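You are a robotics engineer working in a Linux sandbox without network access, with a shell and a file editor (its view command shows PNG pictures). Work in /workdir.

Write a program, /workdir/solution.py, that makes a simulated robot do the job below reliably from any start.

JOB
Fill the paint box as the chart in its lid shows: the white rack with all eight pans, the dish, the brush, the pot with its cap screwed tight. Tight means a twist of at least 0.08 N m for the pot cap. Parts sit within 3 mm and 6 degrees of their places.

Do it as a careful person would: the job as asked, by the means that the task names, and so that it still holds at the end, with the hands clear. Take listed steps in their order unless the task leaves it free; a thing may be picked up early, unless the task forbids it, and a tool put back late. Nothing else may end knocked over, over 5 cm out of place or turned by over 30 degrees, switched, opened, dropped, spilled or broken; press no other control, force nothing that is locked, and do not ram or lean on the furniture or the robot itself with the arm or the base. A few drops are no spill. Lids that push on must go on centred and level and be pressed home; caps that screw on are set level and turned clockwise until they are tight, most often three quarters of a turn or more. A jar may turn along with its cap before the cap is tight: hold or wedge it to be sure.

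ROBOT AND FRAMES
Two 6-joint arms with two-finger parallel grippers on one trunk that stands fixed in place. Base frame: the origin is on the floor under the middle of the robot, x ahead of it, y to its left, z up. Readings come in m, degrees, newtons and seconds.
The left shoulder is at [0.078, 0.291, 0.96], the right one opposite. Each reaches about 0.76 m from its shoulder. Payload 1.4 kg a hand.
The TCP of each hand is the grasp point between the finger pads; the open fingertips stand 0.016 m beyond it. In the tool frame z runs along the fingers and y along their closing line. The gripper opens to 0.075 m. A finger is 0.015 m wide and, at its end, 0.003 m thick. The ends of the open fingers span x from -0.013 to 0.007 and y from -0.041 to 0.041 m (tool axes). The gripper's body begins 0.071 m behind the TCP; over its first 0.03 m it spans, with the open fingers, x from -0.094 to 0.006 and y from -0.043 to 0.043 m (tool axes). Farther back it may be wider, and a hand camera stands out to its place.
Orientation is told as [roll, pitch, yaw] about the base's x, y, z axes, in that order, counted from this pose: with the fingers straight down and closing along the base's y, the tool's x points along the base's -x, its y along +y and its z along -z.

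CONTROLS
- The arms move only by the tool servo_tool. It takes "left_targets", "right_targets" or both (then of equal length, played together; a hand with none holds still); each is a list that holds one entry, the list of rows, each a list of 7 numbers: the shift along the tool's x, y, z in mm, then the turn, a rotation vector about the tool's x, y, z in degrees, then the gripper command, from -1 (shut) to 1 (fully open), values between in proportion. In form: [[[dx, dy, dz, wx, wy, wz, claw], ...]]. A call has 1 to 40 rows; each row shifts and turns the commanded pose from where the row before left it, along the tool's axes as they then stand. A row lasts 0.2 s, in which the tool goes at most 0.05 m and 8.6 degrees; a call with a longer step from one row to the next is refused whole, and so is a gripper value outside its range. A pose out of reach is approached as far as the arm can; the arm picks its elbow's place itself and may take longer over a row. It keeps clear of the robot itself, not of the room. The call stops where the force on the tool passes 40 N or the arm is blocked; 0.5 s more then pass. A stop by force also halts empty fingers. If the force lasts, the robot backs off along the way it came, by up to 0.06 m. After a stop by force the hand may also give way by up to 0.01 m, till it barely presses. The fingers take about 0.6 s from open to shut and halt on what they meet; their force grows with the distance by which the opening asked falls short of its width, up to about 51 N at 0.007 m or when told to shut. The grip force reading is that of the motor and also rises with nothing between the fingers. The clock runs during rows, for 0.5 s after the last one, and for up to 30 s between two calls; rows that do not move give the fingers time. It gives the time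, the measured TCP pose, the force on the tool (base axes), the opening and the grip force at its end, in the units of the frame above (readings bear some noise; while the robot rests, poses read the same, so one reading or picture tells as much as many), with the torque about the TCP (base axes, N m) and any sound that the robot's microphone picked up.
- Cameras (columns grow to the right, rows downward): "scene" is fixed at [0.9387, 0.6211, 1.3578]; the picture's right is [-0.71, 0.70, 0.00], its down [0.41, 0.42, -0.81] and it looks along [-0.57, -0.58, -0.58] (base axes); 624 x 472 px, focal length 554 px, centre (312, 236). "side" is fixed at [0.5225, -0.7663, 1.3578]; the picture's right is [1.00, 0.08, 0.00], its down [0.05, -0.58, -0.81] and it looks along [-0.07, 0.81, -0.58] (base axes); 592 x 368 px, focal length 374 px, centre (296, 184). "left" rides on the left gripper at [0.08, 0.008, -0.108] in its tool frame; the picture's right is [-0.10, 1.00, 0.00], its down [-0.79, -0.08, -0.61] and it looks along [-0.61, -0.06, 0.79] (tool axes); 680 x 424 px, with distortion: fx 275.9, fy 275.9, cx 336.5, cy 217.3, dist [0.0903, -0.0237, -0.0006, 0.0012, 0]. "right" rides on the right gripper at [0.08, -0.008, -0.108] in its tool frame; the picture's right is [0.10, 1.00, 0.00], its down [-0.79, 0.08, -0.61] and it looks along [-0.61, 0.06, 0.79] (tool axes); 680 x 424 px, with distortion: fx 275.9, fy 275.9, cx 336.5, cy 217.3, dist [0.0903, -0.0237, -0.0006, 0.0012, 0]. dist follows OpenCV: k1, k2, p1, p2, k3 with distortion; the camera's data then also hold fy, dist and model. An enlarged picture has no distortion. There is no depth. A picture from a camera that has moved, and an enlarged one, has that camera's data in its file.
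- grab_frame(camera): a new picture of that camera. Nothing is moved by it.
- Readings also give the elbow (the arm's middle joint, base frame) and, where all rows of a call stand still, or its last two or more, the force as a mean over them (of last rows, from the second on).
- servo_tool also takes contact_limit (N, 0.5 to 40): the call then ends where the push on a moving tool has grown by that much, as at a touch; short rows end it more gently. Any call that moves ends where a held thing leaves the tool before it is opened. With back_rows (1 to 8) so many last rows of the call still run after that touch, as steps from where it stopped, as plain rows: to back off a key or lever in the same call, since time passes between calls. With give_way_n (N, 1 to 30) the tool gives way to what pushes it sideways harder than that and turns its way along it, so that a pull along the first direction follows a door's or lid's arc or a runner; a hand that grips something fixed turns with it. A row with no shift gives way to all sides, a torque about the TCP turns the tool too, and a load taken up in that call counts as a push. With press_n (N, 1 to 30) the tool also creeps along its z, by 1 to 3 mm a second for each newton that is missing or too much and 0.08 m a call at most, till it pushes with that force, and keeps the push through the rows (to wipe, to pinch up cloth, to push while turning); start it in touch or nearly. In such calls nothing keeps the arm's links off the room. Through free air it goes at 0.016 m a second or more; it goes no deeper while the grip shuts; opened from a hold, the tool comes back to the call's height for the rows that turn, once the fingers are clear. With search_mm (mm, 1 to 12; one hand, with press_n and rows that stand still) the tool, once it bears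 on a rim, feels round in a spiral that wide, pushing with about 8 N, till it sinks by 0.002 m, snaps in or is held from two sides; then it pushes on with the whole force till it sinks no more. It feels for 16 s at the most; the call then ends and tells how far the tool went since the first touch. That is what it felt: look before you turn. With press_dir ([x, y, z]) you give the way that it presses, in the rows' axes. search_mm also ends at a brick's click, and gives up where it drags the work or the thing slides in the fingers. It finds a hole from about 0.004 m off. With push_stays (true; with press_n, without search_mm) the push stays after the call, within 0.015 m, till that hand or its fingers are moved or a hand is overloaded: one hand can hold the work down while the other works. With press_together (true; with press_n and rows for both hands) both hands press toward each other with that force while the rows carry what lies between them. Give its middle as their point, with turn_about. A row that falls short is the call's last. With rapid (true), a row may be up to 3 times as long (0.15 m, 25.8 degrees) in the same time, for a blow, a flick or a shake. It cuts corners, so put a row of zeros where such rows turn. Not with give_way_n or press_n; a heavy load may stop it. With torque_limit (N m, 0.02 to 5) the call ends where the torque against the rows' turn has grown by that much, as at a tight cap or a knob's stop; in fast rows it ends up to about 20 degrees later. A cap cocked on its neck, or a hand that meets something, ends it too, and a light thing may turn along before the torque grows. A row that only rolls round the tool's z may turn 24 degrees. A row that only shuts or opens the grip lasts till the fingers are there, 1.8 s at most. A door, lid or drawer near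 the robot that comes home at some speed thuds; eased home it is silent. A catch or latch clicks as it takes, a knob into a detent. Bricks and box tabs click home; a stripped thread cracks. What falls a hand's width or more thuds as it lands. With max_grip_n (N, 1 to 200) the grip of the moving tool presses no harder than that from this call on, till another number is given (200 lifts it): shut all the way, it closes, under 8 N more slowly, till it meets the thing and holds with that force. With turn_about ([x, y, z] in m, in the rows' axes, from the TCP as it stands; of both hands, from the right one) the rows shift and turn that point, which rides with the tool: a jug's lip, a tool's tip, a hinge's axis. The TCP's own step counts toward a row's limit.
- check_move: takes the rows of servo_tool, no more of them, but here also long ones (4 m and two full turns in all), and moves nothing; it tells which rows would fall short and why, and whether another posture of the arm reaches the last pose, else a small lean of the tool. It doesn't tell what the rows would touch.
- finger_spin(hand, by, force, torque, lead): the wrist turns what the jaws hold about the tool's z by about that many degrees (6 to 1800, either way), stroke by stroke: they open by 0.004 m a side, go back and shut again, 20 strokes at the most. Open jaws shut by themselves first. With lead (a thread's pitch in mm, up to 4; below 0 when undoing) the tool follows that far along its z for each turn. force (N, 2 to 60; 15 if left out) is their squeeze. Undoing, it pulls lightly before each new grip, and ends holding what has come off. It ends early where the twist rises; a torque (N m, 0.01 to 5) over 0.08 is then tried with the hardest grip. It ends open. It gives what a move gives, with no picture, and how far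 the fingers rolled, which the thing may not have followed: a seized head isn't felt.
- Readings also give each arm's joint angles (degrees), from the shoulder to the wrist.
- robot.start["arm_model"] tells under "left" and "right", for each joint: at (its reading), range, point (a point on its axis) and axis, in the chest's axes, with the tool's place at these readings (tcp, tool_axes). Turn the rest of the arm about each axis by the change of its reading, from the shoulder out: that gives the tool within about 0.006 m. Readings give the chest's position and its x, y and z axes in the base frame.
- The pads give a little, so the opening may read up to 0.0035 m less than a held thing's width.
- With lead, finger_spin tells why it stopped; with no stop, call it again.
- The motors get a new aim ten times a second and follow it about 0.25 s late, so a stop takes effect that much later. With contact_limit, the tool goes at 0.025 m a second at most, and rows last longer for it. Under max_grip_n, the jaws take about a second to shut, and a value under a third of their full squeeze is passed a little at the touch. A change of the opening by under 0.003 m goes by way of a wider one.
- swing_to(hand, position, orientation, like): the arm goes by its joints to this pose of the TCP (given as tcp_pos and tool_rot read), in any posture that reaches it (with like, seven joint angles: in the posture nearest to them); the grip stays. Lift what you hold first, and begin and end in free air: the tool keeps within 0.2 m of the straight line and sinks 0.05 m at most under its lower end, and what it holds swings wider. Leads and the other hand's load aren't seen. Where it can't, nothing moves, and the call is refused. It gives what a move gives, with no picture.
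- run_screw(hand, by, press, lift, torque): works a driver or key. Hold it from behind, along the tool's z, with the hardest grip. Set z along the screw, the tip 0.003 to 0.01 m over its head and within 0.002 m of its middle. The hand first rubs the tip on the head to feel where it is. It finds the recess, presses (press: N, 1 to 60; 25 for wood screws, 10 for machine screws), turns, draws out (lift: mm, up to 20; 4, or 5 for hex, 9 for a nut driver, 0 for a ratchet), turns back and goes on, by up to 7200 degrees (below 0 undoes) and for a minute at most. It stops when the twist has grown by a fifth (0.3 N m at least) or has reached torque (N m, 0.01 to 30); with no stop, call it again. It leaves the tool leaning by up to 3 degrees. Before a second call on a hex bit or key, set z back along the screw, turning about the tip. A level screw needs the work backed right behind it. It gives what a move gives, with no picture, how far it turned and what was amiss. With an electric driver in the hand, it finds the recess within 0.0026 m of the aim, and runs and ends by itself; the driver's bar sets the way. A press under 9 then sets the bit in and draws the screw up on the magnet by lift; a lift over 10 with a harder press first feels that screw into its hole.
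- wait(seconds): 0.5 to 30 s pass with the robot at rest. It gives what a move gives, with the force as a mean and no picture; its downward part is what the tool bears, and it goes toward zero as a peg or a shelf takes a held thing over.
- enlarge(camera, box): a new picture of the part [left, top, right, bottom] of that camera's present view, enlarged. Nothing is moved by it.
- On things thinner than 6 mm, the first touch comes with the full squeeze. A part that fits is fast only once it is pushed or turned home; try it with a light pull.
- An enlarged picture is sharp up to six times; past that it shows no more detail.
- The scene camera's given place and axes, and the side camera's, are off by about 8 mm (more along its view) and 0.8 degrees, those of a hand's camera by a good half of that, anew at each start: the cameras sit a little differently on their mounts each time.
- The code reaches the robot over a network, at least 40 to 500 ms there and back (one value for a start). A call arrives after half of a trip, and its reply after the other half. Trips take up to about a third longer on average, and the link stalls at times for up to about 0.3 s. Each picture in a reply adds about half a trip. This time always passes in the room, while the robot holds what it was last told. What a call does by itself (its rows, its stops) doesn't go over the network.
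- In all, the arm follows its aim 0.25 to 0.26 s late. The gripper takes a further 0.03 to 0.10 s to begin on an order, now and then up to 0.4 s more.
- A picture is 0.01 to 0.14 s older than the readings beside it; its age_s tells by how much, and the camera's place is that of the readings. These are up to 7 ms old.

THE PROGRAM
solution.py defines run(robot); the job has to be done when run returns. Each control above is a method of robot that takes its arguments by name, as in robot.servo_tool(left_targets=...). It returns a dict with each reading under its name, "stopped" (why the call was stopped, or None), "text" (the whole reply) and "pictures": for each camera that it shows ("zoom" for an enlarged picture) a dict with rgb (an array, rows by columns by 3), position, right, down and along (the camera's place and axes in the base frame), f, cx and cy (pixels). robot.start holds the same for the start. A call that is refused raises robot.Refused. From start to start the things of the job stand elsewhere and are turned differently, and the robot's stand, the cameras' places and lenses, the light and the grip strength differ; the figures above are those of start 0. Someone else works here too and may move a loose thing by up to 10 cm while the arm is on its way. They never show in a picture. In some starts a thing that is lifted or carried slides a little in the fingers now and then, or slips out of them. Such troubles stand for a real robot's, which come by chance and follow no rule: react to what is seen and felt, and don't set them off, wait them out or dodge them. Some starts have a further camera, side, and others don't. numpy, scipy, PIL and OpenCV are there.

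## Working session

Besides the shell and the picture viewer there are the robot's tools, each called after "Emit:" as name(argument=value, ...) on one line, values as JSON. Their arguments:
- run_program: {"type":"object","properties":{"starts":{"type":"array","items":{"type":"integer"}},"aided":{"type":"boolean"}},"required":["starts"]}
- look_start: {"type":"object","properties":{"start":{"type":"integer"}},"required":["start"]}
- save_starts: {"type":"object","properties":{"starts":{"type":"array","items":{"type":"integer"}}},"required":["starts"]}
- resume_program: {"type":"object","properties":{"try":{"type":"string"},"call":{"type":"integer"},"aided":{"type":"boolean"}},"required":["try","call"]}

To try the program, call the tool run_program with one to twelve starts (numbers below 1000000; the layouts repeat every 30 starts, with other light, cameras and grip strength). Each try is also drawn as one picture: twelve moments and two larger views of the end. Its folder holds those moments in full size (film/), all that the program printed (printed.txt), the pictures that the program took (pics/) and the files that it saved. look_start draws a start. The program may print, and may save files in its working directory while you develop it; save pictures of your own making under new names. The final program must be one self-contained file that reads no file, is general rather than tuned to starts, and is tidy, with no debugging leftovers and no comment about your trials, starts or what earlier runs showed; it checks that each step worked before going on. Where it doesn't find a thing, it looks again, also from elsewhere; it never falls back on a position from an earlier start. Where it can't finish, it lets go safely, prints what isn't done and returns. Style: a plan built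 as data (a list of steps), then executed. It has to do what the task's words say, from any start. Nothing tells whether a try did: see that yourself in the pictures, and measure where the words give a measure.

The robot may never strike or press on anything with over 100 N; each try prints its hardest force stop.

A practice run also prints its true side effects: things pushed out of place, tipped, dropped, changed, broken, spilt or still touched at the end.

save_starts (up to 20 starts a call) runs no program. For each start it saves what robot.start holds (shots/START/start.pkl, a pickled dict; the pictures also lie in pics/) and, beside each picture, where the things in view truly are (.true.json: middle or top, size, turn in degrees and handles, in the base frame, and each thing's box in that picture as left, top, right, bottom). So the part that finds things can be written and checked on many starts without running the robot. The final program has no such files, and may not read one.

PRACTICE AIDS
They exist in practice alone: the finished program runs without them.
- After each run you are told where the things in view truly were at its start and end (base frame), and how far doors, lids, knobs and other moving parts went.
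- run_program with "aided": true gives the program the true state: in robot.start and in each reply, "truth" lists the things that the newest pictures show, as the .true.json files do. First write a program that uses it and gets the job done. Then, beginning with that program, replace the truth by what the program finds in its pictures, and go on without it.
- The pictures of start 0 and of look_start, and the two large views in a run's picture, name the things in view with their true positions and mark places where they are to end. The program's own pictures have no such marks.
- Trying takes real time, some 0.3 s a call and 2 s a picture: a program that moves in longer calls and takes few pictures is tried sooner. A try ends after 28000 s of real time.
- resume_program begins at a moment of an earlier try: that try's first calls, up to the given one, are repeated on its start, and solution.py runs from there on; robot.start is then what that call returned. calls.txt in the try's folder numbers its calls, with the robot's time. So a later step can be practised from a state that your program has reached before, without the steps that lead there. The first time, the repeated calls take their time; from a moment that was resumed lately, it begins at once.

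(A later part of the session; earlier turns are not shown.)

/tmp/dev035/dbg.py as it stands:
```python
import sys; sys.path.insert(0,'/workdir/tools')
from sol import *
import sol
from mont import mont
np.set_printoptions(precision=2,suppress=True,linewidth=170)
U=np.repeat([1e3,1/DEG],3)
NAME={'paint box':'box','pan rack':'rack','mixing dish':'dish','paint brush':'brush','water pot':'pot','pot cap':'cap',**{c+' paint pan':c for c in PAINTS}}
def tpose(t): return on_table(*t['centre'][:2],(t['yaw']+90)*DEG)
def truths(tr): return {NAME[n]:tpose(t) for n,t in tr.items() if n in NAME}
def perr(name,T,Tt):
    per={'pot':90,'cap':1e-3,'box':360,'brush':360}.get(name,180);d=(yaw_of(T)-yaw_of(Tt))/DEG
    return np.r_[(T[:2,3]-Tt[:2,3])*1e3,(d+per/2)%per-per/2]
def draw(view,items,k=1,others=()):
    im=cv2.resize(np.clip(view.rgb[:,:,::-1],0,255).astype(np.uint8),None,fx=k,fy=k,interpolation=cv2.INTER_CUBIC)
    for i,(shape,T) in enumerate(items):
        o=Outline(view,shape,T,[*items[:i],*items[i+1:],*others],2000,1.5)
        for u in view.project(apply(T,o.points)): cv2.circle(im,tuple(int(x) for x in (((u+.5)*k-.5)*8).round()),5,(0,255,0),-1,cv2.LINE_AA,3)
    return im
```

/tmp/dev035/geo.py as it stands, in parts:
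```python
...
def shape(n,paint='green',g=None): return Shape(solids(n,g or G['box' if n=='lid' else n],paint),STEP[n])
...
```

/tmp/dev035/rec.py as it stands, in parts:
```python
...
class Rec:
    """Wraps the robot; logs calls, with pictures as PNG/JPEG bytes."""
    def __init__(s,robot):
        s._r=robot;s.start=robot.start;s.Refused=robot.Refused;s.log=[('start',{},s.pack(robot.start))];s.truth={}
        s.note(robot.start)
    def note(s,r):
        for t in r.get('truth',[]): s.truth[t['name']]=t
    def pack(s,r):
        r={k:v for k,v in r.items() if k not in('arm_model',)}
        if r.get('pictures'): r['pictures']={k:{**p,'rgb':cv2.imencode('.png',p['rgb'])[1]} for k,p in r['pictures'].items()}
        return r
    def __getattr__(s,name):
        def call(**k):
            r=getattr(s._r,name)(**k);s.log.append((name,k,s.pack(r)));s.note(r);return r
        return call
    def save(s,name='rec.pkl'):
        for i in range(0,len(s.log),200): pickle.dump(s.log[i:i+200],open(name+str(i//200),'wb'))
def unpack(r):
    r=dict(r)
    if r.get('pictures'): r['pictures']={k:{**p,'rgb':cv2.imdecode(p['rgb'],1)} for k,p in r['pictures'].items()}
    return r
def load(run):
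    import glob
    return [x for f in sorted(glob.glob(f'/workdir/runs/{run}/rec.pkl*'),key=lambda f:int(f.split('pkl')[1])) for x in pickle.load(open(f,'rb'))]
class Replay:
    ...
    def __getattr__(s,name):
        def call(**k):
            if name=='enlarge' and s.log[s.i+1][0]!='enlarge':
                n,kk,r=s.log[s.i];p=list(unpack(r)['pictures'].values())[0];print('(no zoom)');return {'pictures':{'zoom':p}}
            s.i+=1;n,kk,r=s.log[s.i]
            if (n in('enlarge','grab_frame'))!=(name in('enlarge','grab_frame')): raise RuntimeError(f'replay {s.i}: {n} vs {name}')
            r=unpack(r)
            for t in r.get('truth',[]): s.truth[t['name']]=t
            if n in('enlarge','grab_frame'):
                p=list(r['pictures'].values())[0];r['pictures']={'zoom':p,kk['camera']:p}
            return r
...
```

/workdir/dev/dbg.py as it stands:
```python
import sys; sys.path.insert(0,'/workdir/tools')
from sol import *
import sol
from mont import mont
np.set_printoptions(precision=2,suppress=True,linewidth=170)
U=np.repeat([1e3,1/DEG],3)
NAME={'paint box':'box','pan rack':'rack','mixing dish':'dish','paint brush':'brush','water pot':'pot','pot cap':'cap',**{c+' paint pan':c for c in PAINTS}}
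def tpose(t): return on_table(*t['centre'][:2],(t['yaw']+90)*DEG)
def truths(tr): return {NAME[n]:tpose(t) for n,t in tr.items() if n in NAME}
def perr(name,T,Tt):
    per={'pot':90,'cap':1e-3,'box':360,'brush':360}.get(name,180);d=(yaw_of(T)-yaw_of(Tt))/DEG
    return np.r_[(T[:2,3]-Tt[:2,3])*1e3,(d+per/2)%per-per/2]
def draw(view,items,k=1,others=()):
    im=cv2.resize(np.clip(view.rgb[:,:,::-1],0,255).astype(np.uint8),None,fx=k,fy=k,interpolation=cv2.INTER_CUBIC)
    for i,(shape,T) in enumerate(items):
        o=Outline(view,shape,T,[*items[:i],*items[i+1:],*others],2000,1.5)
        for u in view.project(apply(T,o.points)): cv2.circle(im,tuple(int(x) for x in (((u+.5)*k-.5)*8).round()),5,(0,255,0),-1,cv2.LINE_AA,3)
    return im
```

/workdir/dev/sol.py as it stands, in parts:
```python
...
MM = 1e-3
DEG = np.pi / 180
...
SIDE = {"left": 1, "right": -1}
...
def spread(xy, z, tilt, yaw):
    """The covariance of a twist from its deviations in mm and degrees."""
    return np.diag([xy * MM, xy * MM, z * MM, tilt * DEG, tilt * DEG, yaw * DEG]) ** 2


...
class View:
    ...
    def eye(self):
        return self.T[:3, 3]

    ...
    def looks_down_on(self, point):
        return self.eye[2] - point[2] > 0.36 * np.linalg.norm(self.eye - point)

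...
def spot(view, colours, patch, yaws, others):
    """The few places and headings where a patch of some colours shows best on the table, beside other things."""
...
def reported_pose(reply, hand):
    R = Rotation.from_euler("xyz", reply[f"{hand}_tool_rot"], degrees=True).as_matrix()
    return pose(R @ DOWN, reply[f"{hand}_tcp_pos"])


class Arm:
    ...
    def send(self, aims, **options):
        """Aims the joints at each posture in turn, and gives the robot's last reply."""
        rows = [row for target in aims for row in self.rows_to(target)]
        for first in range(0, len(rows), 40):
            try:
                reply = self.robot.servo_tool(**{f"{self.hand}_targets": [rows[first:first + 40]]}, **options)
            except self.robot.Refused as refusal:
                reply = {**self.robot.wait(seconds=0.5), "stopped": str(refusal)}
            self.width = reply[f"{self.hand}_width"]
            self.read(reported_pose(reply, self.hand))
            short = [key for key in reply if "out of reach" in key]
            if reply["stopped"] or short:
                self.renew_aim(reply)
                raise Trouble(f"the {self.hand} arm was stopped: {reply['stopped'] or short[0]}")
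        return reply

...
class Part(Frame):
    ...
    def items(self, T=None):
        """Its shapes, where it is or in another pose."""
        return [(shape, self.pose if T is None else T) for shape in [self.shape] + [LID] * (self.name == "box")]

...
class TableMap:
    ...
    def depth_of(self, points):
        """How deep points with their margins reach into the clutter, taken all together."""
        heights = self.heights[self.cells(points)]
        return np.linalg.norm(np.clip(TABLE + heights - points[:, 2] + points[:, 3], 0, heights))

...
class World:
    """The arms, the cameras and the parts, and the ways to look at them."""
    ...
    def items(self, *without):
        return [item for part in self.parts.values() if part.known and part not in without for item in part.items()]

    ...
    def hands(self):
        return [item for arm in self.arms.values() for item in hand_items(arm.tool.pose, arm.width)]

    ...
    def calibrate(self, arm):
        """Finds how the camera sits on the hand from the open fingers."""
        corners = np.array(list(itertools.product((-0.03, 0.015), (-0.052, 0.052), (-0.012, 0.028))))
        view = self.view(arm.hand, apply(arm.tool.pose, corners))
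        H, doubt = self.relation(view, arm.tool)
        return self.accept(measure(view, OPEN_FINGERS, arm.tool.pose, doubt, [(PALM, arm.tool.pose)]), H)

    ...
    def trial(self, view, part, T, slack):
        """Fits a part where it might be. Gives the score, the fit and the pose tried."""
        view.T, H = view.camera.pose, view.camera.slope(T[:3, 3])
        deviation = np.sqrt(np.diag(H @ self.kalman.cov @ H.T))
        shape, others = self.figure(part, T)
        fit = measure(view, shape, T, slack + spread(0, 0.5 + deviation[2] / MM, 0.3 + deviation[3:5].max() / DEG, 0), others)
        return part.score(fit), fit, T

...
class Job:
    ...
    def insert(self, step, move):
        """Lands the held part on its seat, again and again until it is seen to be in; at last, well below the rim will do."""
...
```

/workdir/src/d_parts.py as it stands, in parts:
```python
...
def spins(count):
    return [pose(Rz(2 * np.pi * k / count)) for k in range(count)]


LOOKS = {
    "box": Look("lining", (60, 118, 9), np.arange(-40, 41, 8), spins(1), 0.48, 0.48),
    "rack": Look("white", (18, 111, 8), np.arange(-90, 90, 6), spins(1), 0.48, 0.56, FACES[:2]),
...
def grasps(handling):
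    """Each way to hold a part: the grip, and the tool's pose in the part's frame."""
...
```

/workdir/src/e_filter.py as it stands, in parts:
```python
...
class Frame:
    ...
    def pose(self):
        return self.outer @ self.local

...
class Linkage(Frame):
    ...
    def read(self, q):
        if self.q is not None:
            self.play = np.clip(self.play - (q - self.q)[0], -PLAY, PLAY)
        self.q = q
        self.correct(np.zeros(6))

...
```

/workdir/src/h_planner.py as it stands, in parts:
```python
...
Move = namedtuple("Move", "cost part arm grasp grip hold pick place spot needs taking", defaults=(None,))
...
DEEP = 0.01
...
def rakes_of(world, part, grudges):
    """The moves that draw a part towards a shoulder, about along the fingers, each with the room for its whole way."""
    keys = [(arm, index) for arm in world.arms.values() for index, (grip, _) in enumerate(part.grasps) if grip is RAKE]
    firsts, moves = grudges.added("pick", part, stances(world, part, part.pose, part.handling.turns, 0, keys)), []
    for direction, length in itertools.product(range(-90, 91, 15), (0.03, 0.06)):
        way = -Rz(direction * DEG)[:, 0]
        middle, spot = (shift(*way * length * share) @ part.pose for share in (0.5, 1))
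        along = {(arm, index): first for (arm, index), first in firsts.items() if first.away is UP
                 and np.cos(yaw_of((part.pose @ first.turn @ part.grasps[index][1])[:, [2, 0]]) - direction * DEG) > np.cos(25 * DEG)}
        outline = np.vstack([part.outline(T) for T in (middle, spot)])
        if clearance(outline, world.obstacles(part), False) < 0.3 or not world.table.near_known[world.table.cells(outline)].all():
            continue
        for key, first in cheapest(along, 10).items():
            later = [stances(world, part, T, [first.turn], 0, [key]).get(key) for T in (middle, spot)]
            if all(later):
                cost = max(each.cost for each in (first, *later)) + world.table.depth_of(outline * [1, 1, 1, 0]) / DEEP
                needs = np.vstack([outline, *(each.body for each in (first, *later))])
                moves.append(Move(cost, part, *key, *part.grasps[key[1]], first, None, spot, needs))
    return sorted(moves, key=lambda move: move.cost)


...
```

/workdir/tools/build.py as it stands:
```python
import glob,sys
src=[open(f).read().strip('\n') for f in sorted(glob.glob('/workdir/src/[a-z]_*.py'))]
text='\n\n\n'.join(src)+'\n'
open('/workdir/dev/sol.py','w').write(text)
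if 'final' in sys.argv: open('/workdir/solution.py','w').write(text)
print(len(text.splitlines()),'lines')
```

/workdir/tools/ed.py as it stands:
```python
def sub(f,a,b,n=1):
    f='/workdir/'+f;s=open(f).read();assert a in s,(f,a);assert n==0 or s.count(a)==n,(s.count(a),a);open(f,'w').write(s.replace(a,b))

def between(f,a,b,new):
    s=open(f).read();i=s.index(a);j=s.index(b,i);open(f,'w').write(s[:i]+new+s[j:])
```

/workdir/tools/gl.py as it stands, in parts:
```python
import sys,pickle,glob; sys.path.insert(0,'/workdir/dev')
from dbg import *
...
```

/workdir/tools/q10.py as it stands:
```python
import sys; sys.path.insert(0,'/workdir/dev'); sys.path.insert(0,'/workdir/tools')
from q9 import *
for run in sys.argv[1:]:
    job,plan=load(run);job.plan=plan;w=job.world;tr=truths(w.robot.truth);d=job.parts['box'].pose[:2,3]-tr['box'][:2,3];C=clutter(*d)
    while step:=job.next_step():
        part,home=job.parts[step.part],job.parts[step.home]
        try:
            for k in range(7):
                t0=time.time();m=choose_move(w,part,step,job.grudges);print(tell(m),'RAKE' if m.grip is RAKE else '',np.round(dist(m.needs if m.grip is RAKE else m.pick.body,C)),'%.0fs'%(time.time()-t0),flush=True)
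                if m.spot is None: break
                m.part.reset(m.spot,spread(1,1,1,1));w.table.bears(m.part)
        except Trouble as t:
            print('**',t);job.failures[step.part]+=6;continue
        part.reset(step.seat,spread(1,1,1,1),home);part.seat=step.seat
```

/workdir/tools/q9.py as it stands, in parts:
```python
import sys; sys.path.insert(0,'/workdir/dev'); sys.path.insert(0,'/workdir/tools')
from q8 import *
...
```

View /tmp/a.png

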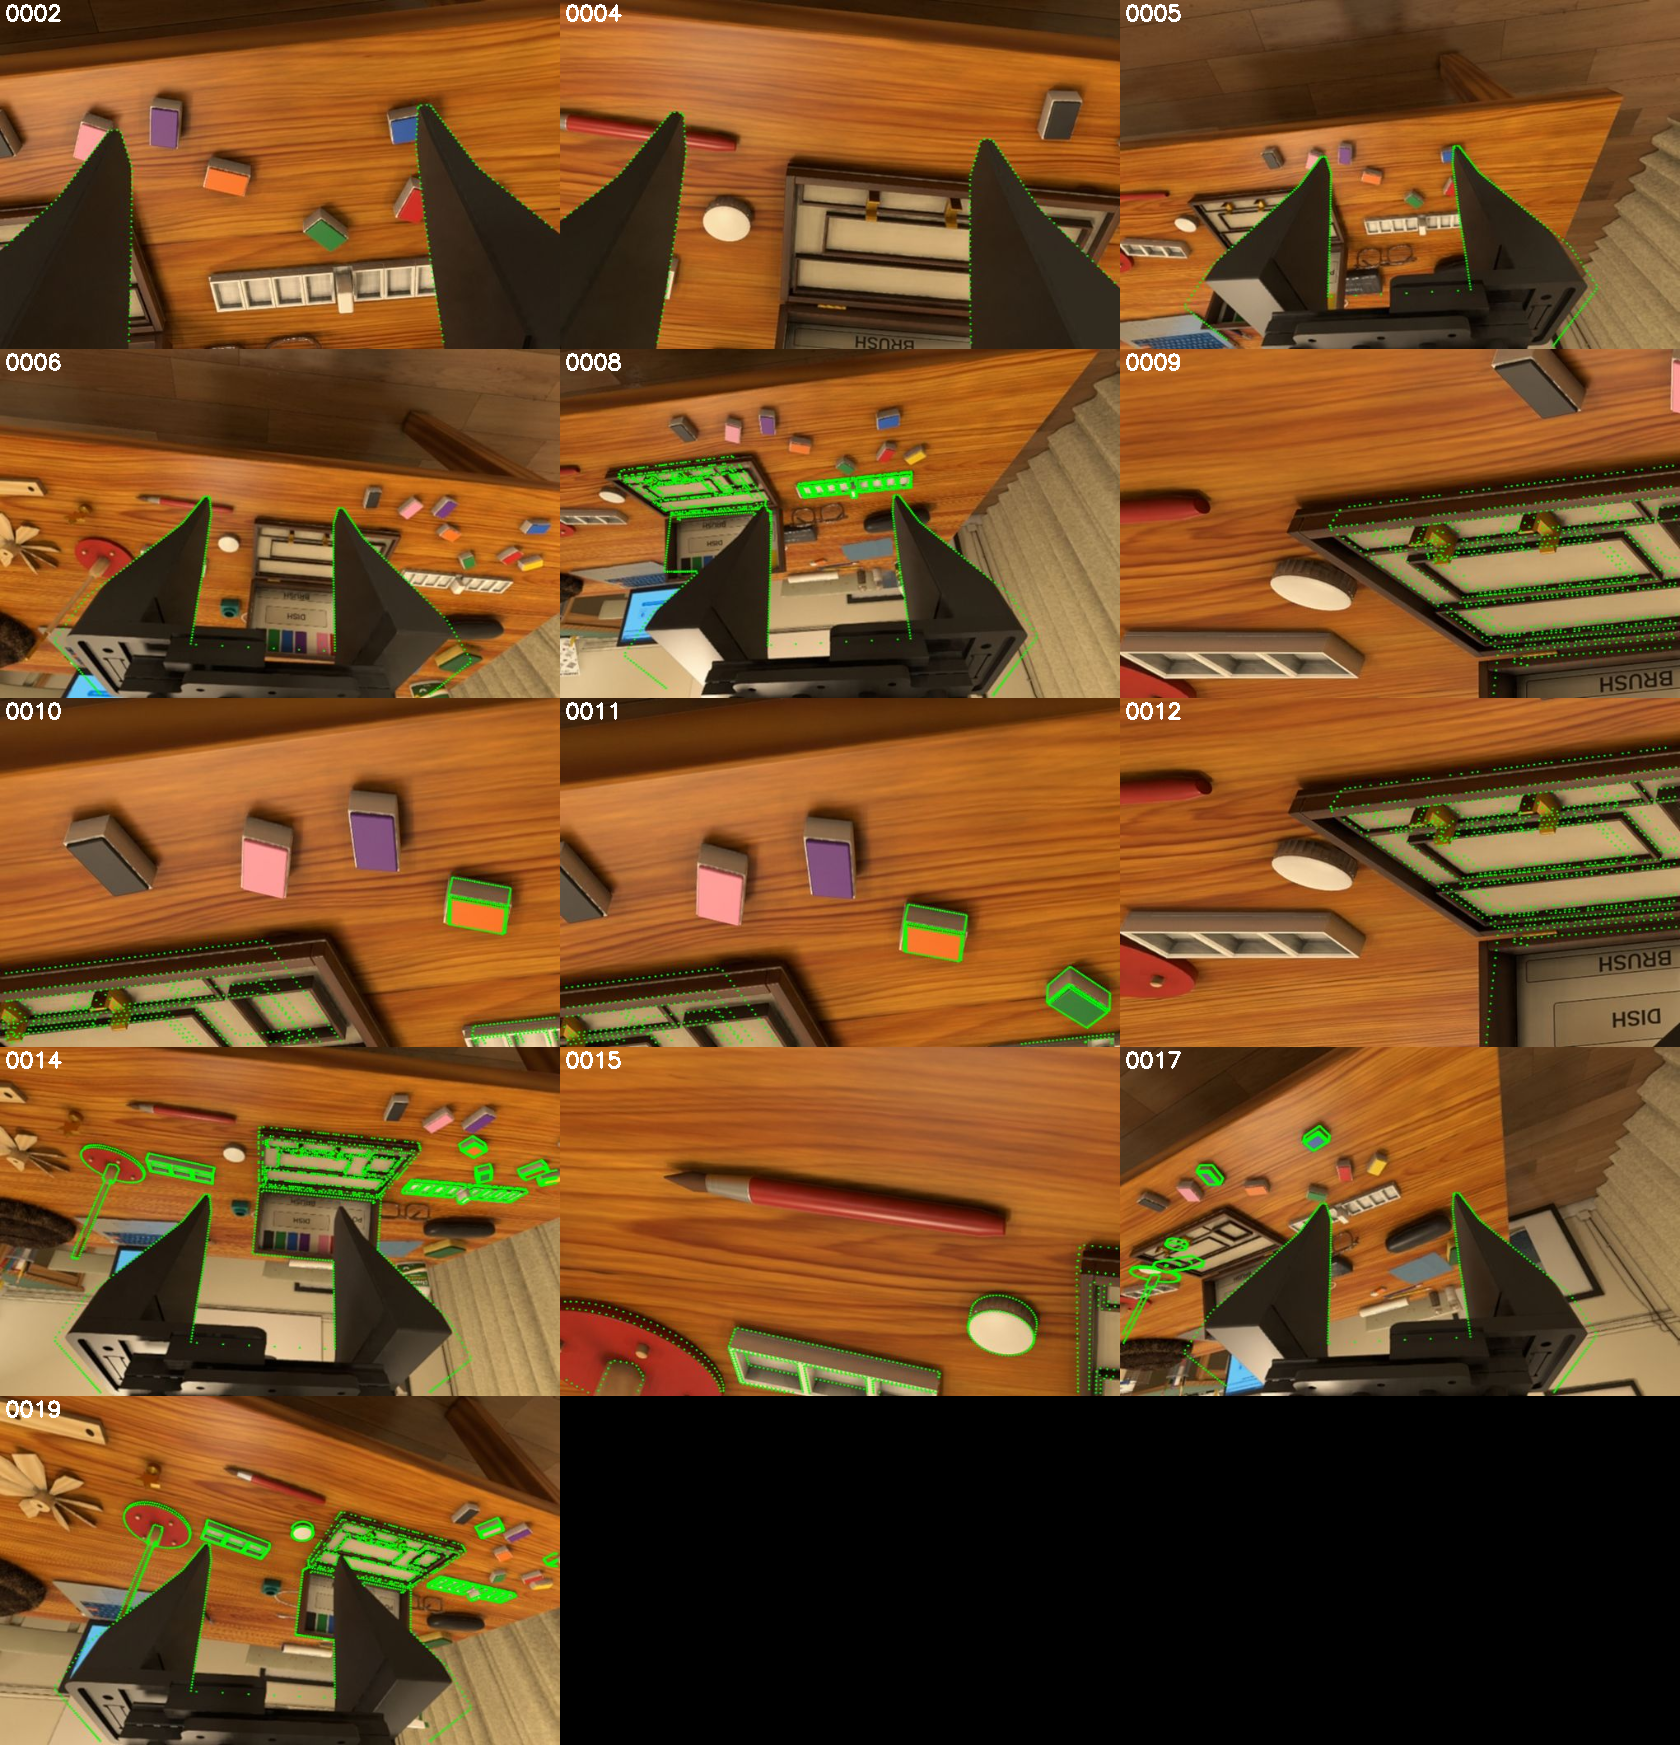

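```bash
cd /workdir; cat src/e_filter.py | sed -n 1,75p; cat > tools/q11.py <<'EOF'
import sys,pickle,glob,re; sys.path.insert(0,'/workdir/dev')
from dbg import *
from rec import *
class Stop(Exception): pass
def first(run):
    log=pickle.load(open(f'/workdir/runs/{run}/rec.pkl0','rb'))[:45]
    class R: start=unpack(log[0][2])
    tr={}
    for n,k,r in log[::-1]:
        for t in r.get('truth',[]): tr[t['name']]=t
    if 'paint box' not in tr: return
    w=World(R);box=w.parts['box'];out=[];cal=set()
    for i,(n,k,r) in enumerate(log[1:],1):
        if n not in('enlarge','grab_frame'):
            for h,a in w.arms.items():
                if h+'_targets' in k: a.read(reported_pose(r,h));a.width=r[h+'_width']
            continue
        if k['camera'] not in SIDE: continue
        p=list(unpack(r)['pictures'].values())[0];arm=w.arms[k['camera']]
        R.enlarge=R.grab_frame=staticmethod(lambda **kk:{'pictures':{'zoom':p,k['camera']:p}})
        if arm not in cal: cal.add(arm);w.calibrate(arm);continue
        if n=='enlarge': continue
        view=w.view(arm.hand);view.T=view.camera.pose
        if view.eye[2]<1.0: break
        places=spot(view,{box.look.colour},box.look.patch,box.look.yaws*DEG,w.hands());places=[T for T in places if view.looks_down_on(T[:3,3])]
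        if not places: out.append('-');continue
        s,fit,T=max((w.trial(view,box,T,spread(.1*box.shape.radius/MM+4,0,0,6)) for T in places),key=lambda e:e[0])
        e=np.linalg.norm(fit.pose[:2,3]-tr['paint box']['centre'][:2])*1e3 if fit.pose is not None else 0
        out.append('%.2f%s'%(s,'!' if e>25 else ' ')+('(%.0f)'%e if s>.45 and e>25 else ''))
        if len(out)>=8: break
    print(run,' '.join(out),flush=True)
for run in sys.argv[1:]:
    try: first(run)
    except FileNotFoundError: pass
EOF
(python tools/q11.py $(ls runs | grep "^040_\|^035_" ) > /tmp/o1.txt & python tools/q11.py $(ls runs | grep "^032_\|^031_\|^030_" | head -30) > /tmp/o2.txt; wait); cat /tmp/o1.txt /tmp/o2.txt
```

```text
# ---------------------------------------------------------------- what is known about where things are

class Filter:
    """A Kalman filter over the errors of all frames, six numbers to each."""

    def __init__(self):
        self.frames, self.cov = [], np.zeros((0, 0))

    def update(self, H, information, pull, floor):
        gain = self.cov @ H.T @ np.linalg.inv(np.eye(6) + information @ (H @ self.cov @ H.T + floor))
        self.cov = self.cov - gain @ information @ H @ self.cov
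        self.cov = (self.cov + self.cov.T) / 2
        for frame, twist in zip(self.frames, (gain @ pull).reshape(-1, 6)):
            frame.correct(twist)

    def mix(self, slot, rows):
        """Replaces the errors in a slot by a linear mix of all errors."""
        self.cov[slot] = rows @ self.cov
        self.cov[:, slot] = self.cov @ rows.T


class Frame:
    """An uncertain pose that rides on a parent frame, or stands in the room."""

    def __init__(self, kalman, local, doubt, parent=None):
        self.kalman, self.slot = kalman, slice(len(kalman.cov), len(kalman.cov) + 6)
        kalman.frames.append(self)
        kalman.cov = np.pad(kalman.cov, (0, 6))
        self.reset(local, doubt, parent)

    @property
    def outer(self):
        return self.parent.pose if self.parent else np.eye(4)

    @property
    def pose(self):
        return self.outer @ self.local

    def own_slope(self, point):
        return lever(point - self.pose[:3, 3]) @ np.kron(np.eye(2), self.outer[:3, :3])

    def slope(self, point):
        """How the twist at a point that rides on this frame depends on the filter's errors."""
        H = self.parent.slope(point) if self.parent else np.zeros((6, len(self.kalman.cov)))
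        H[:, self.slot] += self.own_slope(point)
        return H

    def correct(self, twist):
        self.local = nudge(self.local, twist)

    def loosen(self, doubt):
        self.kalman.cov[self.slot, self.slot] += doubt

    def fade(self, share):
        self.kalman.cov[self.slot] *= share
        self.kalman.cov[:, self.slot] *= share

    def reset(self, local, doubt, parent=None):
        self.local, self.parent = local, parent
        self.fade(0)
        self.loosen(doubt)

    def attach(self, parent):
        """Lets the frame ride on another parent from where it is."""
        T = self.pose
        H = self.slope(T[:3, 3]) - (parent.slope(T[:3, 3]) if parent else 0)
        self.parent = parent
        self.local = inverse(self.outer) @ T
        self.kalman.mix(self.slot, np.kron(np.eye(2), self.outer[:3, :3].T) @ H)

    def against(self, other, local):
        """The offset from a pose on another frame, in that frame's axes, and how it depends on the errors."""
        point = self.pose[:3, 3]
        H = np.kron(np.eye(2), other.pose[:3, :3].T) @ (self.slope(point) - other.slope(point))
        return offset(inverse(other.pose) @ self.pose, local), H
035_start211 0.37! 0.21! 0.31! 0.84  0.74  0.85  0.49!(50) 0.15!
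035_start241 0.63  0.19! 0.31! 0.80  0.80  0.84  0.80  0.18!
035_start300 0.77  0.80  0.78  0.86  0.79  0.83  0.78  0.76 
035_start307 0.16! 0.44! 0.78  0.82  0.80  - 0.17! 0.23!
035_start309 0.79!(42) 0.78  0.27! 0.83  0.81!(50) 0.87  0.31! 0.81 
035_start310 0.29! 0.21! 0.81  0.83  0.82  0.85  0.83  0.19!
035_start312 0.75  0.72  0.37! 0.75  0.78  0.76  0.20! 0.16!
035_start313 0.76  0.86  0.79  0.88  0.81  0.88 
035_start316 0.81  0.86  0.86  0.87  0.83  0.84 
035_start317 0.72  0.81  0.78  0.86  0.76  0.82 
035_start319 0.14! 0.24! 0.66  0.82  0.18! 0.83  0.80!(29) 0.84 
035_start33 0.79  0.80  0.36! 0.83  0.16! 0.81  0.82  0.80 
040_start0 0.75  0.18! 0.79  0.83  0.80  0.80  0.80  0.64 
040_start1 0.31! 0.37! 0.52!(137) 0.81  0.78  0.82  0.81  0.21!
040_start12 0.71  0.83  0.77  0.84  0.77  0.86  0.80  0.15!
040_start24 0.80  0.81  0.84  0.84  0.80  0.84  0.16! 0.14!
040_start25 0.78  0.52!(38) 0.81  0.17! 0.78  0.83!(31) 0.23! 0.14!
040_start28 0.79  0.77  0.81  0.79  0.76  0.81  0.20! 0.19!
040_start55 0.79  0.57!(34) 0.78  0.20! 0.77  0.85!(30) 0.80  0.15!
040_start58 0.77  0.77  0.78  0.83  - 0.83  0.79  0.20!
030_start126 0.75!(35) 0.78  0.15! 0.85  0.17! 0.80 
030_start180 0.78  0.21! 0.81  0.84  0.81  0.82  0.81  0.75 
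030_start181 0.65  0.44! 0.55!(119) 0.81  0.78  0.83  0.81  0.16!
030_start187 0.22! 0.17! 0.75  0.79  0.78  - 0.28! 0.12!
030_start189 0.79!(41) 0.78  0.27! 0.83  0.80!(51) 0.86  0.77!(54) 0.18!
030_start190 0.27! 0.20! 0.79  0.83  0.80  0.85  0.83  0.20!
030_start193 0.82  0.86  0.86  0.88  0.84  0.86  0.82  0.83 
030_start198 0.20! 0.77  0.32! 0.79  - 0.80 
031_start126 0.75!(34) 0.78  0.20! 0.85  0.19! 0.80 
031_start211 0.57  0.20! 0.31! 0.83  0.74  0.86  0.79  0.21!
031_start216 0.78!(34) 0.81  0.19! 0.86  - 0.83 
031_start219 0.80!(41) 0.20! 0.29! 0.84  0.80!(51) 0.86  0.33! 0.83 
031_start222 0.82  0.79  0.40! 0.83  0.18! 0.84  - 0.16!
031_start223 0.79  0.87  0.83  0.89  0.84  0.88 
031_start226 0.79  0.84  0.85  0.88  0.83  0.85 
031_start228 0.17! 0.82  0.33! 0.83  - 0.85  - 0.21!
032_start211 0.31! 0.24! 0.31! 0.84  0.74  0.86  0.79  0.21!
032_start240 0.78  0.21! 0.78  0.85  0.80  0.84  0.79  0.82 
032_start241 0.63  0.19! 0.37! 0.80  0.79  0.84  0.81  0.21!
032_start242 0.77  0.81  0.79  0.83  0.22! 0.85!(25)
032_start244 0.76  0.82  0.76  0.88  0.27! 0.84  0.83 
032_start245 0.79  0.23! 0.78  0.35! 0.77  0.87  0.81  0.22!
032_start248 0.80  0.82  0.83!(28) 0.85  0.83!(26) 0.21! 0.85!(30) 0.80 
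032_start251 0.77  0.82  0.80  0.84  0.21! 0.86 
032_start254 0.79  0.81  0.80  0.84  - 0.84!(36) 0.30! - - 0.82!(26)
032_start255 0.20! 0.84  0.17! 0.85  0.19! 0.85!(26) 0.81 
032_start256 0.75  0.86  0.81  0.87  0.82  0.88 
032_start257 0.70  0.80  0.78  0.85  0.77  0.82 
```

```bash
cd /workdir; cat > /tmp/e1.py <<'EOF'
import sys; sys.path.insert(0,'/workdir/tools')
from ed import *
sub('src/d_parts.py','spins(1), 0.48, 0.48)','spins(1), 0.48, 0.7)')
sub('src/h_planner.py','''                cost = max(each.cost for each in (first, *later)) + world.table.depth_of(outline * [1, 1, 1, 0]) / DEEP
                needs = np.vstack([outline, *(each.body for each in (first, *later))])
                moves.append(Move(cost, part, *key, *part.grasps[key[1]], first, None, spot, needs))
''','''                needs = np.vstack([outline * [1, 1, 1, 0.3], *(each.body for each in (first, *later))])
                cost = max(each.cost for each in (first, *later)) + world.table.depth_of(needs) / DEEP
                moves.append(Move(cost, part, *key, *part.grasps[key[1]], first, None, spot, needs))
''')
EOF
python /tmp/e1.py; python tools/build.py; python tools/q9.py
```

```text
2500 lines
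039_start58 [0.01 0.01] []
91 1.24509596824646 1.6262993812561035
   black left cost 10.0 hd -5 lean 62 roll -60 room 7.4 by [-29.   8.   0.] [1. 7.] 0.0
   black left cost 10.0 hd -5 lean 62 roll -60 room 7.4 by [-29.  -8.   0.] [0. 9.] 0.0
   black left cost 10.2 hd -5 lean 62 roll -60 room 7.4 by [-30.   0.   0.] [-0.  9.] 0.0
   black left cost 11.8 hd -5 lean 62 roll -60 room 7.4 by [-58.  16.   0.] [-2.  9.] 0.0
   black left cost 21.1 hd -5 lean 62 roll -60 room 7.4 by [-58.  16.   0.] [-2.  9.] 0.0
[(np.float64(9.3), array([-5., 26.], dtype=float32)), (np.float64(9.8), array([-5., 26.], dtype=float32)), (np.float64(11.1), array([-5., 26.], dtype=float32)), (np.float64(12.8), array([-9., 20.], dtype=float32))]
039_start88 [0.01 0.01] []
92 1.2718791961669922 1.7080135345458984
   black left cost 9.5 hd -4 lean 62 roll -60 room 8.4 by [-58.  16.   0.] [-2.  9.] 0.2
   black left cost 9.5 hd -4 lean 62 roll -60 room 8.4 by [-30.   0.   0.] [-0.  9.] 0.2
   black left cost 9.7 hd -4 lean 62 roll -60 room 8.4 by [-29.   8.   0.] [1. 7.] 0.2
   black left cost 9.9 hd -4 lean 62 roll -60 room 8.4 by [-29.  -8.   0.] [0. 9.] 0.2
   black left cost 18.3 hd -4 lean 62 roll -60 room 8.4 by [-58.  16.   0.] [-2.  9.] 0.2
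[(np.float64(8.8), array([-5., 26.], dtype=float32)), (np.float64(9.2), array([-5., 26.], dtype=float32)), (np.float64(10.0), array([-5., 26.], dtype=float32)), (np.float64(12.2), array([-9., 20.], dtype=float32))]
039_start118 [0.01 0.01] []
118 1.501373291015625 1.9710867404937744
   black left cost 9.2 hd -6 lean 62 roll -60 room 8.1 by [-29.   8.   0.] [1. 7.] 0.0
   black left cost 9.2 hd -6 lean 62 roll -60 room 8.1 by [-58.  16.   0.] [-2.  8.] 0.0
   black left cost 10.2 hd -6 lean 62 roll -60 room 8.1 by [-29.  -8.   0.] [0. 8.] 0.0
   black left cost 10.3 hd -6 lean 62 roll -60 room 8.1 by [-26.  15.   0.] [5. 4.] 0.0
   black left cost 15.6 hd -6 lean 62 roll -60 room 8.1 by [-58.  16.   0.] [-2.  8.] 0.0
[(np.float64(6.3), array([-5., 26.], dtype=float32)), (np.float64(6.8), array([-5., 26.], dtype=float32)), (np.float64(6.9), array([-9., 20.], dtype=float32)), (np.float64(7.1), array([-9., 20.], dtype=float32))]
```

```bash
cd /workdir; sed -i 's/np.vstack(\[outline \* \[1, 1, 1, 0.3\], /np.vstack([outline, /' src/h_planner.py; python tools/build.py; python tools/q9.py | grep -B1 "float64" | cut -c1-150;  python tools/q10.py 039_start55 | grep -A2 dish | head -5
```

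```text
2500 lines
   black left cost 23.0 hd -5 lean 62 roll -60 room 7.4 by [-29.   8.   0.] [1. 7.] 0.0
[(np.float64(11.6), array([-2., 16.], dtype=float32))]
--
   black left cost 19.6 hd -4 lean 62 roll -60 room 8.4 by [-58.  16.   0.] [-2.  9.] 0.2
[(np.float64(8.8), array([-5., 26.], dtype=float32)), (np.float64(9.2), array([-5., 26.], dtype=float32)), (np.float64(10.0), array([-5., 26.], dtype=
--
   black left cost 15.6 hd -6 lean 62 roll -60 room 8.1 by [-58.  16.   0.] [-2.  8.] 0.0
[(np.float64(6.3), array([-5., 26.], dtype=float32)), (np.float64(6.8), array([-5., 26.], dtype=float32)), (np.float64(6.9), array([-9., 20.], dtype=f
dish right cost 3.8 hd 10 lean 16 roll 0 room 15.9 by [-183.  371.  -10.]  [300. 477.] 54s
box right cost 29.5 hd -2 lean 8 roll -0 room 33.0 by [-15. -75.   0.]  [200. 407.] 7s
blue left cost 10.6 hd -49 lean 56 roll 90 room 13.8 by [-52.  30.   0.] RAKE [ 6. 93.] 3s
--
dish right cost 3.5 hd 0 lean 8 roll 0 room 35.4  [151. 259.] 1s
```

Emit:
run_program(starts=[28,58,88,118], aided=true)

```text
start 28: the program ran to its end; ended at 1193 s after 551 calls; force stops 0; side effects: none; picture: runs/041_start28/film.png
truly, at the start (base frame, m): paint box middle [0.545, -0.13, 0.773], turned -90.0 degrees; pan rack middle [0.572, 0.157, 0.774], turned -94.0 degrees; yellow paint pan middle [0.511, 0.041, 0.768], turned 6.0 degrees; orange paint pan middle [0.508, 0.198, 0.768], turned -163.0 degrees; red paint pan middle [0.508, 0.279, 0.768], turned -113.0 degrees; pink paint pan middle [0.4, 0.191, 0.768], turned -69.0 degrees; purple paint pan middle [0.44, 0.279, 0.768], turned 116.0 degrees; blue paint pan middle [0.417, -0.159, 0.768], turned 43.0 degrees; green paint pan middle [0.432, 0.235, 0.768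], turned -90.0 degrees; black paint pan middle [0.746, 0.134, 0.768], turned -110.0 degrees; mixing dish middle [0.678, -0.335, 0.768], turned -126.0 degrees; water pot middle [0.571, -0.324, 0.774], turned -124.0 degrees; paint brush middle [0.45, -0.305, 0.766], turned -89.0 degrees; pot cap middle [0.557, -0.445, 0.766], turned 11.0 degrees; gold star middle [0.49, -0.54, 0.782], turned -91.0 degrees; cross beam middle [0.46, -0.685, 0.765], turned -86.0 degrees
truly, at the end (base frame, m): paint box middle [0.545, -0.13, 0.773], turned -90.0 degrees; pan rack middle [0.584, -0.13, 0.782], turned -90.0 degrees; yellow paint pan middle [0.584, -0.033, 0.78], turned 90.0 degrees; orange paint pan middle [0.584, -0.059, 0.78], turned -90.0 degrees; red paint pan middle [0.584, -0.084, 0.78], turned -90.0 degrees; pink paint pan middle [0.584, -0.11, 0.78], turned -90.0 degrees; purple paint pan middle [0.584, -0.151, 0.78], turned 90.0 degrees; blue paint pan middle [0.584, -0.176, 0.78], turned 90.0 degrees; green paint pan middle [0.584, -0.202, 0.78], turned -90.0 degrees; black paint pan middle [0.584, -0.228, 0.78], turned -90.0 degrees; mixing dish middle [0.537, -0.16, 0.776], turned -90.0 degrees; water pot middle [0.524, -0.045, 0.782], turned -91.0 degrees; paint brush middle [0.498, -0.16, 0.782], turned -90.0 degrees; pot cap middle [0.524, -0.045, 0.794], turned 100.0 degrees; gold star middle [0.49, -0.54, 0.782], turned -91.0 degrees; cross beam middle [0.46, -0.685, 0.765], turned -86.0 degrees
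truly, parts that move: paint box lid turns from 0 (shut) to 110 (open) degrees: 110 at the start, 110 to 110 on the way, 110 at the end
The box is filled and the cap is tight.

start 58: the program ran to its end; ended at 1052 s after 543 calls; force stops 0; side effects: none; picture: runs/041_start58/film.png
truly, at the start (base frame, m): paint box middle [0.545, -0.13, 0.773], turned -90.0 degrees; pan rack middle [0.572, 0.157, 0.774], turned -94.0 degrees; yellow paint pan middle [0.511, 0.04, 0.768], turned 6.0 degrees; orange paint pan middle [0.508, 0.198, 0.768], turned -163.0 degrees; red paint pan middle [0.508, 0.279, 0.768], turned -113.0 degrees; pink paint pan middle [0.401, 0.191, 0.768], turned -69.0 degrees; purple paint pan middle [0.44, 0.278, 0.768], turned 116.0 degrees; blue paint pan middle [0.417, -0.159, 0.768], turned 43.0 degrees; green paint pan middle [0.432, 0.235, 0.768], turned -90.0 degrees; black paint pan middle [0.746, 0.134, 0.768], turned -110.0 degrees; mixing dish middle [0.678, -0.335, 0.768], turned -126.0 degrees; water pot middle [0.57, -0.324, 0.774], turned -124.0 degrees; paint brush middle [0.45, -0.305, 0.766], turned -89.0 degrees; pot cap middle [0.557, -0.445, 0.766], turned 11.0 degrees; gold star middle [0.49, -0.54, 0.782], turned -91.0 degrees; cross beam middle [0.46, -0.685, 0.765], turned -86.0 degrees
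truly, at the end (base frame, m): paint box middle [0.545, -0.13, 0.773], turned -90.0 degrees; pan rack middle [0.585, -0.13, 0.782], turned -90.0 degrees; yellow paint pan middle [0.585, -0.034, 0.78], turned 90.0 degrees; orange paint pan middle [0.585, -0.059, 0.78], turned -90.0 degrees; red paint pan middle [0.585, -0.085, 0.78], turned -90.0 degrees; pink paint pan middle [0.585, -0.11, 0.78], turned -90.0 degrees; purple paint pan middle [0.585, -0.151, 0.78], turned 90.0 degrees; blue paint pan middle [0.585, -0.177, 0.78], turned 90.0 degrees; green paint pan middle [0.584, -0.202, 0.78], turned -91.0 degrees; black paint pan middle [0.584, -0.227, 0.78], turned -90.0 degrees; mixing dish middle [0.537, -0.16, 0.776], turned -90.0 degrees; water pot middle [0.525, -0.045, 0.782], turned -91.0 degrees; paint brush middle [0.497, -0.16, 0.782], turned -90.0 degrees; pot cap middle [0.525, -0.045, 0.794], turned 100.0 degrees; gold star middle [0.49, -0.54, 0.782], turned -91.0 degrees; cross beam middle [0.46, -0.685, 0.765], turned -86.0 degrees
truly, parts that move: paint box lid turns from 0 (shut) to 110 (open) degrees: 110 at the start, 110 to 110 on the way, 110 at the end
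The box is filled and the cap is tight.

start 88: the program ran to its end; ended at 1153 s after 591 calls; force stops 0; side effects: none; picture: runs/041_start88/film.png
truly, at the start (base frame, m): paint box middle [0.545, -0.13, 0.773], turned -90.0 degrees; pan rack middle [0.572, 0.157, 0.774], turned -94.0 degrees; yellow paint pan middle [0.511, 0.04, 0.768], turned 6.0 degrees; orange paint pan middle [0.508, 0.198, 0.768], turned -163.0 degrees; red paint pan middle [0.508, 0.279, 0.768], turned -113.0 degrees; pink paint pan middle [0.401, 0.191, 0.768], turned -69.0 degrees; purple paint pan middle [0.44, 0.278, 0.768], turned 116.0 degrees; blue paint pan middle [0.417, -0.159, 0.768], turned 43.0 degrees; green paint pan middle [0.432, 0.235, 0.768], turned -90.0 degrees; black paint pan middle [0.746, 0.134, 0.768], turned -110.0 degrees; mixing dish middle [0.678, -0.335, 0.768], turned -126.0 degrees; water pot middle [0.57, -0.324, 0.774], turned -124.0 degrees; paint brush middle [0.45, -0.305, 0.766], turned -89.0 degrees; pot cap middle [0.557, -0.445, 0.766], turned 11.0 degrees; gold star middle [0.49, -0.54, 0.782], turned -91.0 degrees; cross beam middle [0.46, -0.685, 0.765], turned -86.0 degrees
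truly, at the end (base frame, m): paint box middle [0.545, -0.13, 0.773], turned -90.0 degrees; pan rack middle [0.585, -0.13, 0.782], turned -90.0 degrees; yellow paint pan middle [0.585, -0.034, 0.78], turned -90.0 degrees; orange paint pan middle [0.585, -0.059, 0.78], turned 90.0 degrees; red paint pan middle [0.585, -0.085, 0.78], turned 90.0 degrees; pink paint pan middle [0.585, -0.11, 0.78], turned -90.0 degrees; purple paint pan middle [0.585, -0.151, 0.78], turned 90.0 degrees; blue paint pan middle [0.585, -0.176, 0.78], turned 90.0 degrees; green paint pan middle [0.585, -0.202, 0.78], turned -90.0 degrees; black paint pan middle [0.585, -0.228, 0.78], turned 90.0 degrees; mixing dish middle [0.537, -0.16, 0.776], turned -90.0 degrees; water pot middle [0.524, -0.045, 0.782], turned -90.0 degrees; paint brush middle [0.497, -0.161, 0.782], turned -90.0 degrees; pot cap middle [0.524, -0.045, 0.794], turned 101.0 degrees; gold star middle [0.49, -0.54, 0.782], turned -91.0 degrees; cross beam middle [0.46, -0.685, 0.765], turned -86.0 degrees
truly, parts that move: paint box lid turns from 0 (shut) to 110 (open) degrees: 110 at the start, 110 to 110 on the way, 110 at the end
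The box is filled and the cap is tight.

start 118: the program ran to its end; ended at 1116 s after 528 calls; force stops 0; side effects: none; picture: runs/041_start118/film.png
truly, at the start (base frame, m): paint box middle [0.545, -0.13, 0.773], turned -90.0 degrees; pan rack middle [0.572, 0.157, 0.774], turned -94.0 degrees; yellow paint pan middle [0.511, 0.04, 0.768], turned 6.0 degrees; orange paint pan middle [0.508, 0.198, 0.768], turned -163.0 degrees; red paint pan middle [0.508, 0.279, 0.768], turned -113.0 degrees; pink paint pan middle [0.401, 0.191, 0.768], turned -69.0 degrees; purple paint pan middle [0.44, 0.278, 0.768], turned 116.0 degrees; blue paint pan middle [0.417, -0.159, 0.768], turned 43.0 degrees; green paint pan middle [0.432, 0.235, 0.768], turned -90.0 degrees; black paint pan middle [0.746, 0.134, 0.768], turned -110.0 degrees; mixing dish middle [0.678, -0.335, 0.768], turned -126.0 degrees; water pot middle [0.57, -0.324, 0.774], turned -124.0 degrees; paint brush middle [0.45, -0.305, 0.766], turned -89.0 degrees; pot cap middle [0.557, -0.445, 0.766], turned 11.0 degrees; gold star middle [0.49, -0.54, 0.782], turned -91.0 degrees; cross beam middle [0.46, -0.685, 0.765], turned -86.0 degrees
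truly, at the end (base frame, m): paint box middle [0.545, -0.13, 0.773], turned -90.0 degrees; pan rack middle [0.584, -0.13, 0.782], turned -90.0 degrees; yellow paint pan middle [0.584, -0.033, 0.78], turned 90.0 degrees; orange paint pan middle [0.584, -0.059, 0.78], turned -90.0 degrees; red paint pan middle [0.584, -0.084, 0.78], turned -90.0 degrees; pink paint pan middle [0.584, -0.11, 0.78], turned -90.0 degrees; purple paint pan middle [0.584, -0.151, 0.78], turned 90.0 degrees; blue paint pan middle [0.584, -0.176, 0.78], turned 90.0 degrees; green paint pan middle [0.584, -0.202, 0.78], turned -90.0 degrees; black paint pan middle [0.584, -0.227, 0.78], turned -90.0 degrees; mixing dish middle [0.537, -0.16, 0.776], turned -90.0 degrees; water pot middle [0.524, -0.045, 0.782], turned -91.0 degrees; paint brush middle [0.498, -0.16, 0.782], turned -90.0 degrees; pot cap middle [0.524, -0.045, 0.794], turned 100.0 degrees; gold star middle [0.49, -0.54, 0.782], turned -91.0 degrees; cross beam middle [0.46, -0.685, 0.765], turned -86.0 degrees
truly, parts that move: paint box lid turns from 0 (shut) to 110 (open) degrees: 110 at the start, 110 to 110 on the way, 110 at the end
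The box is filled and the cap is tight.
```

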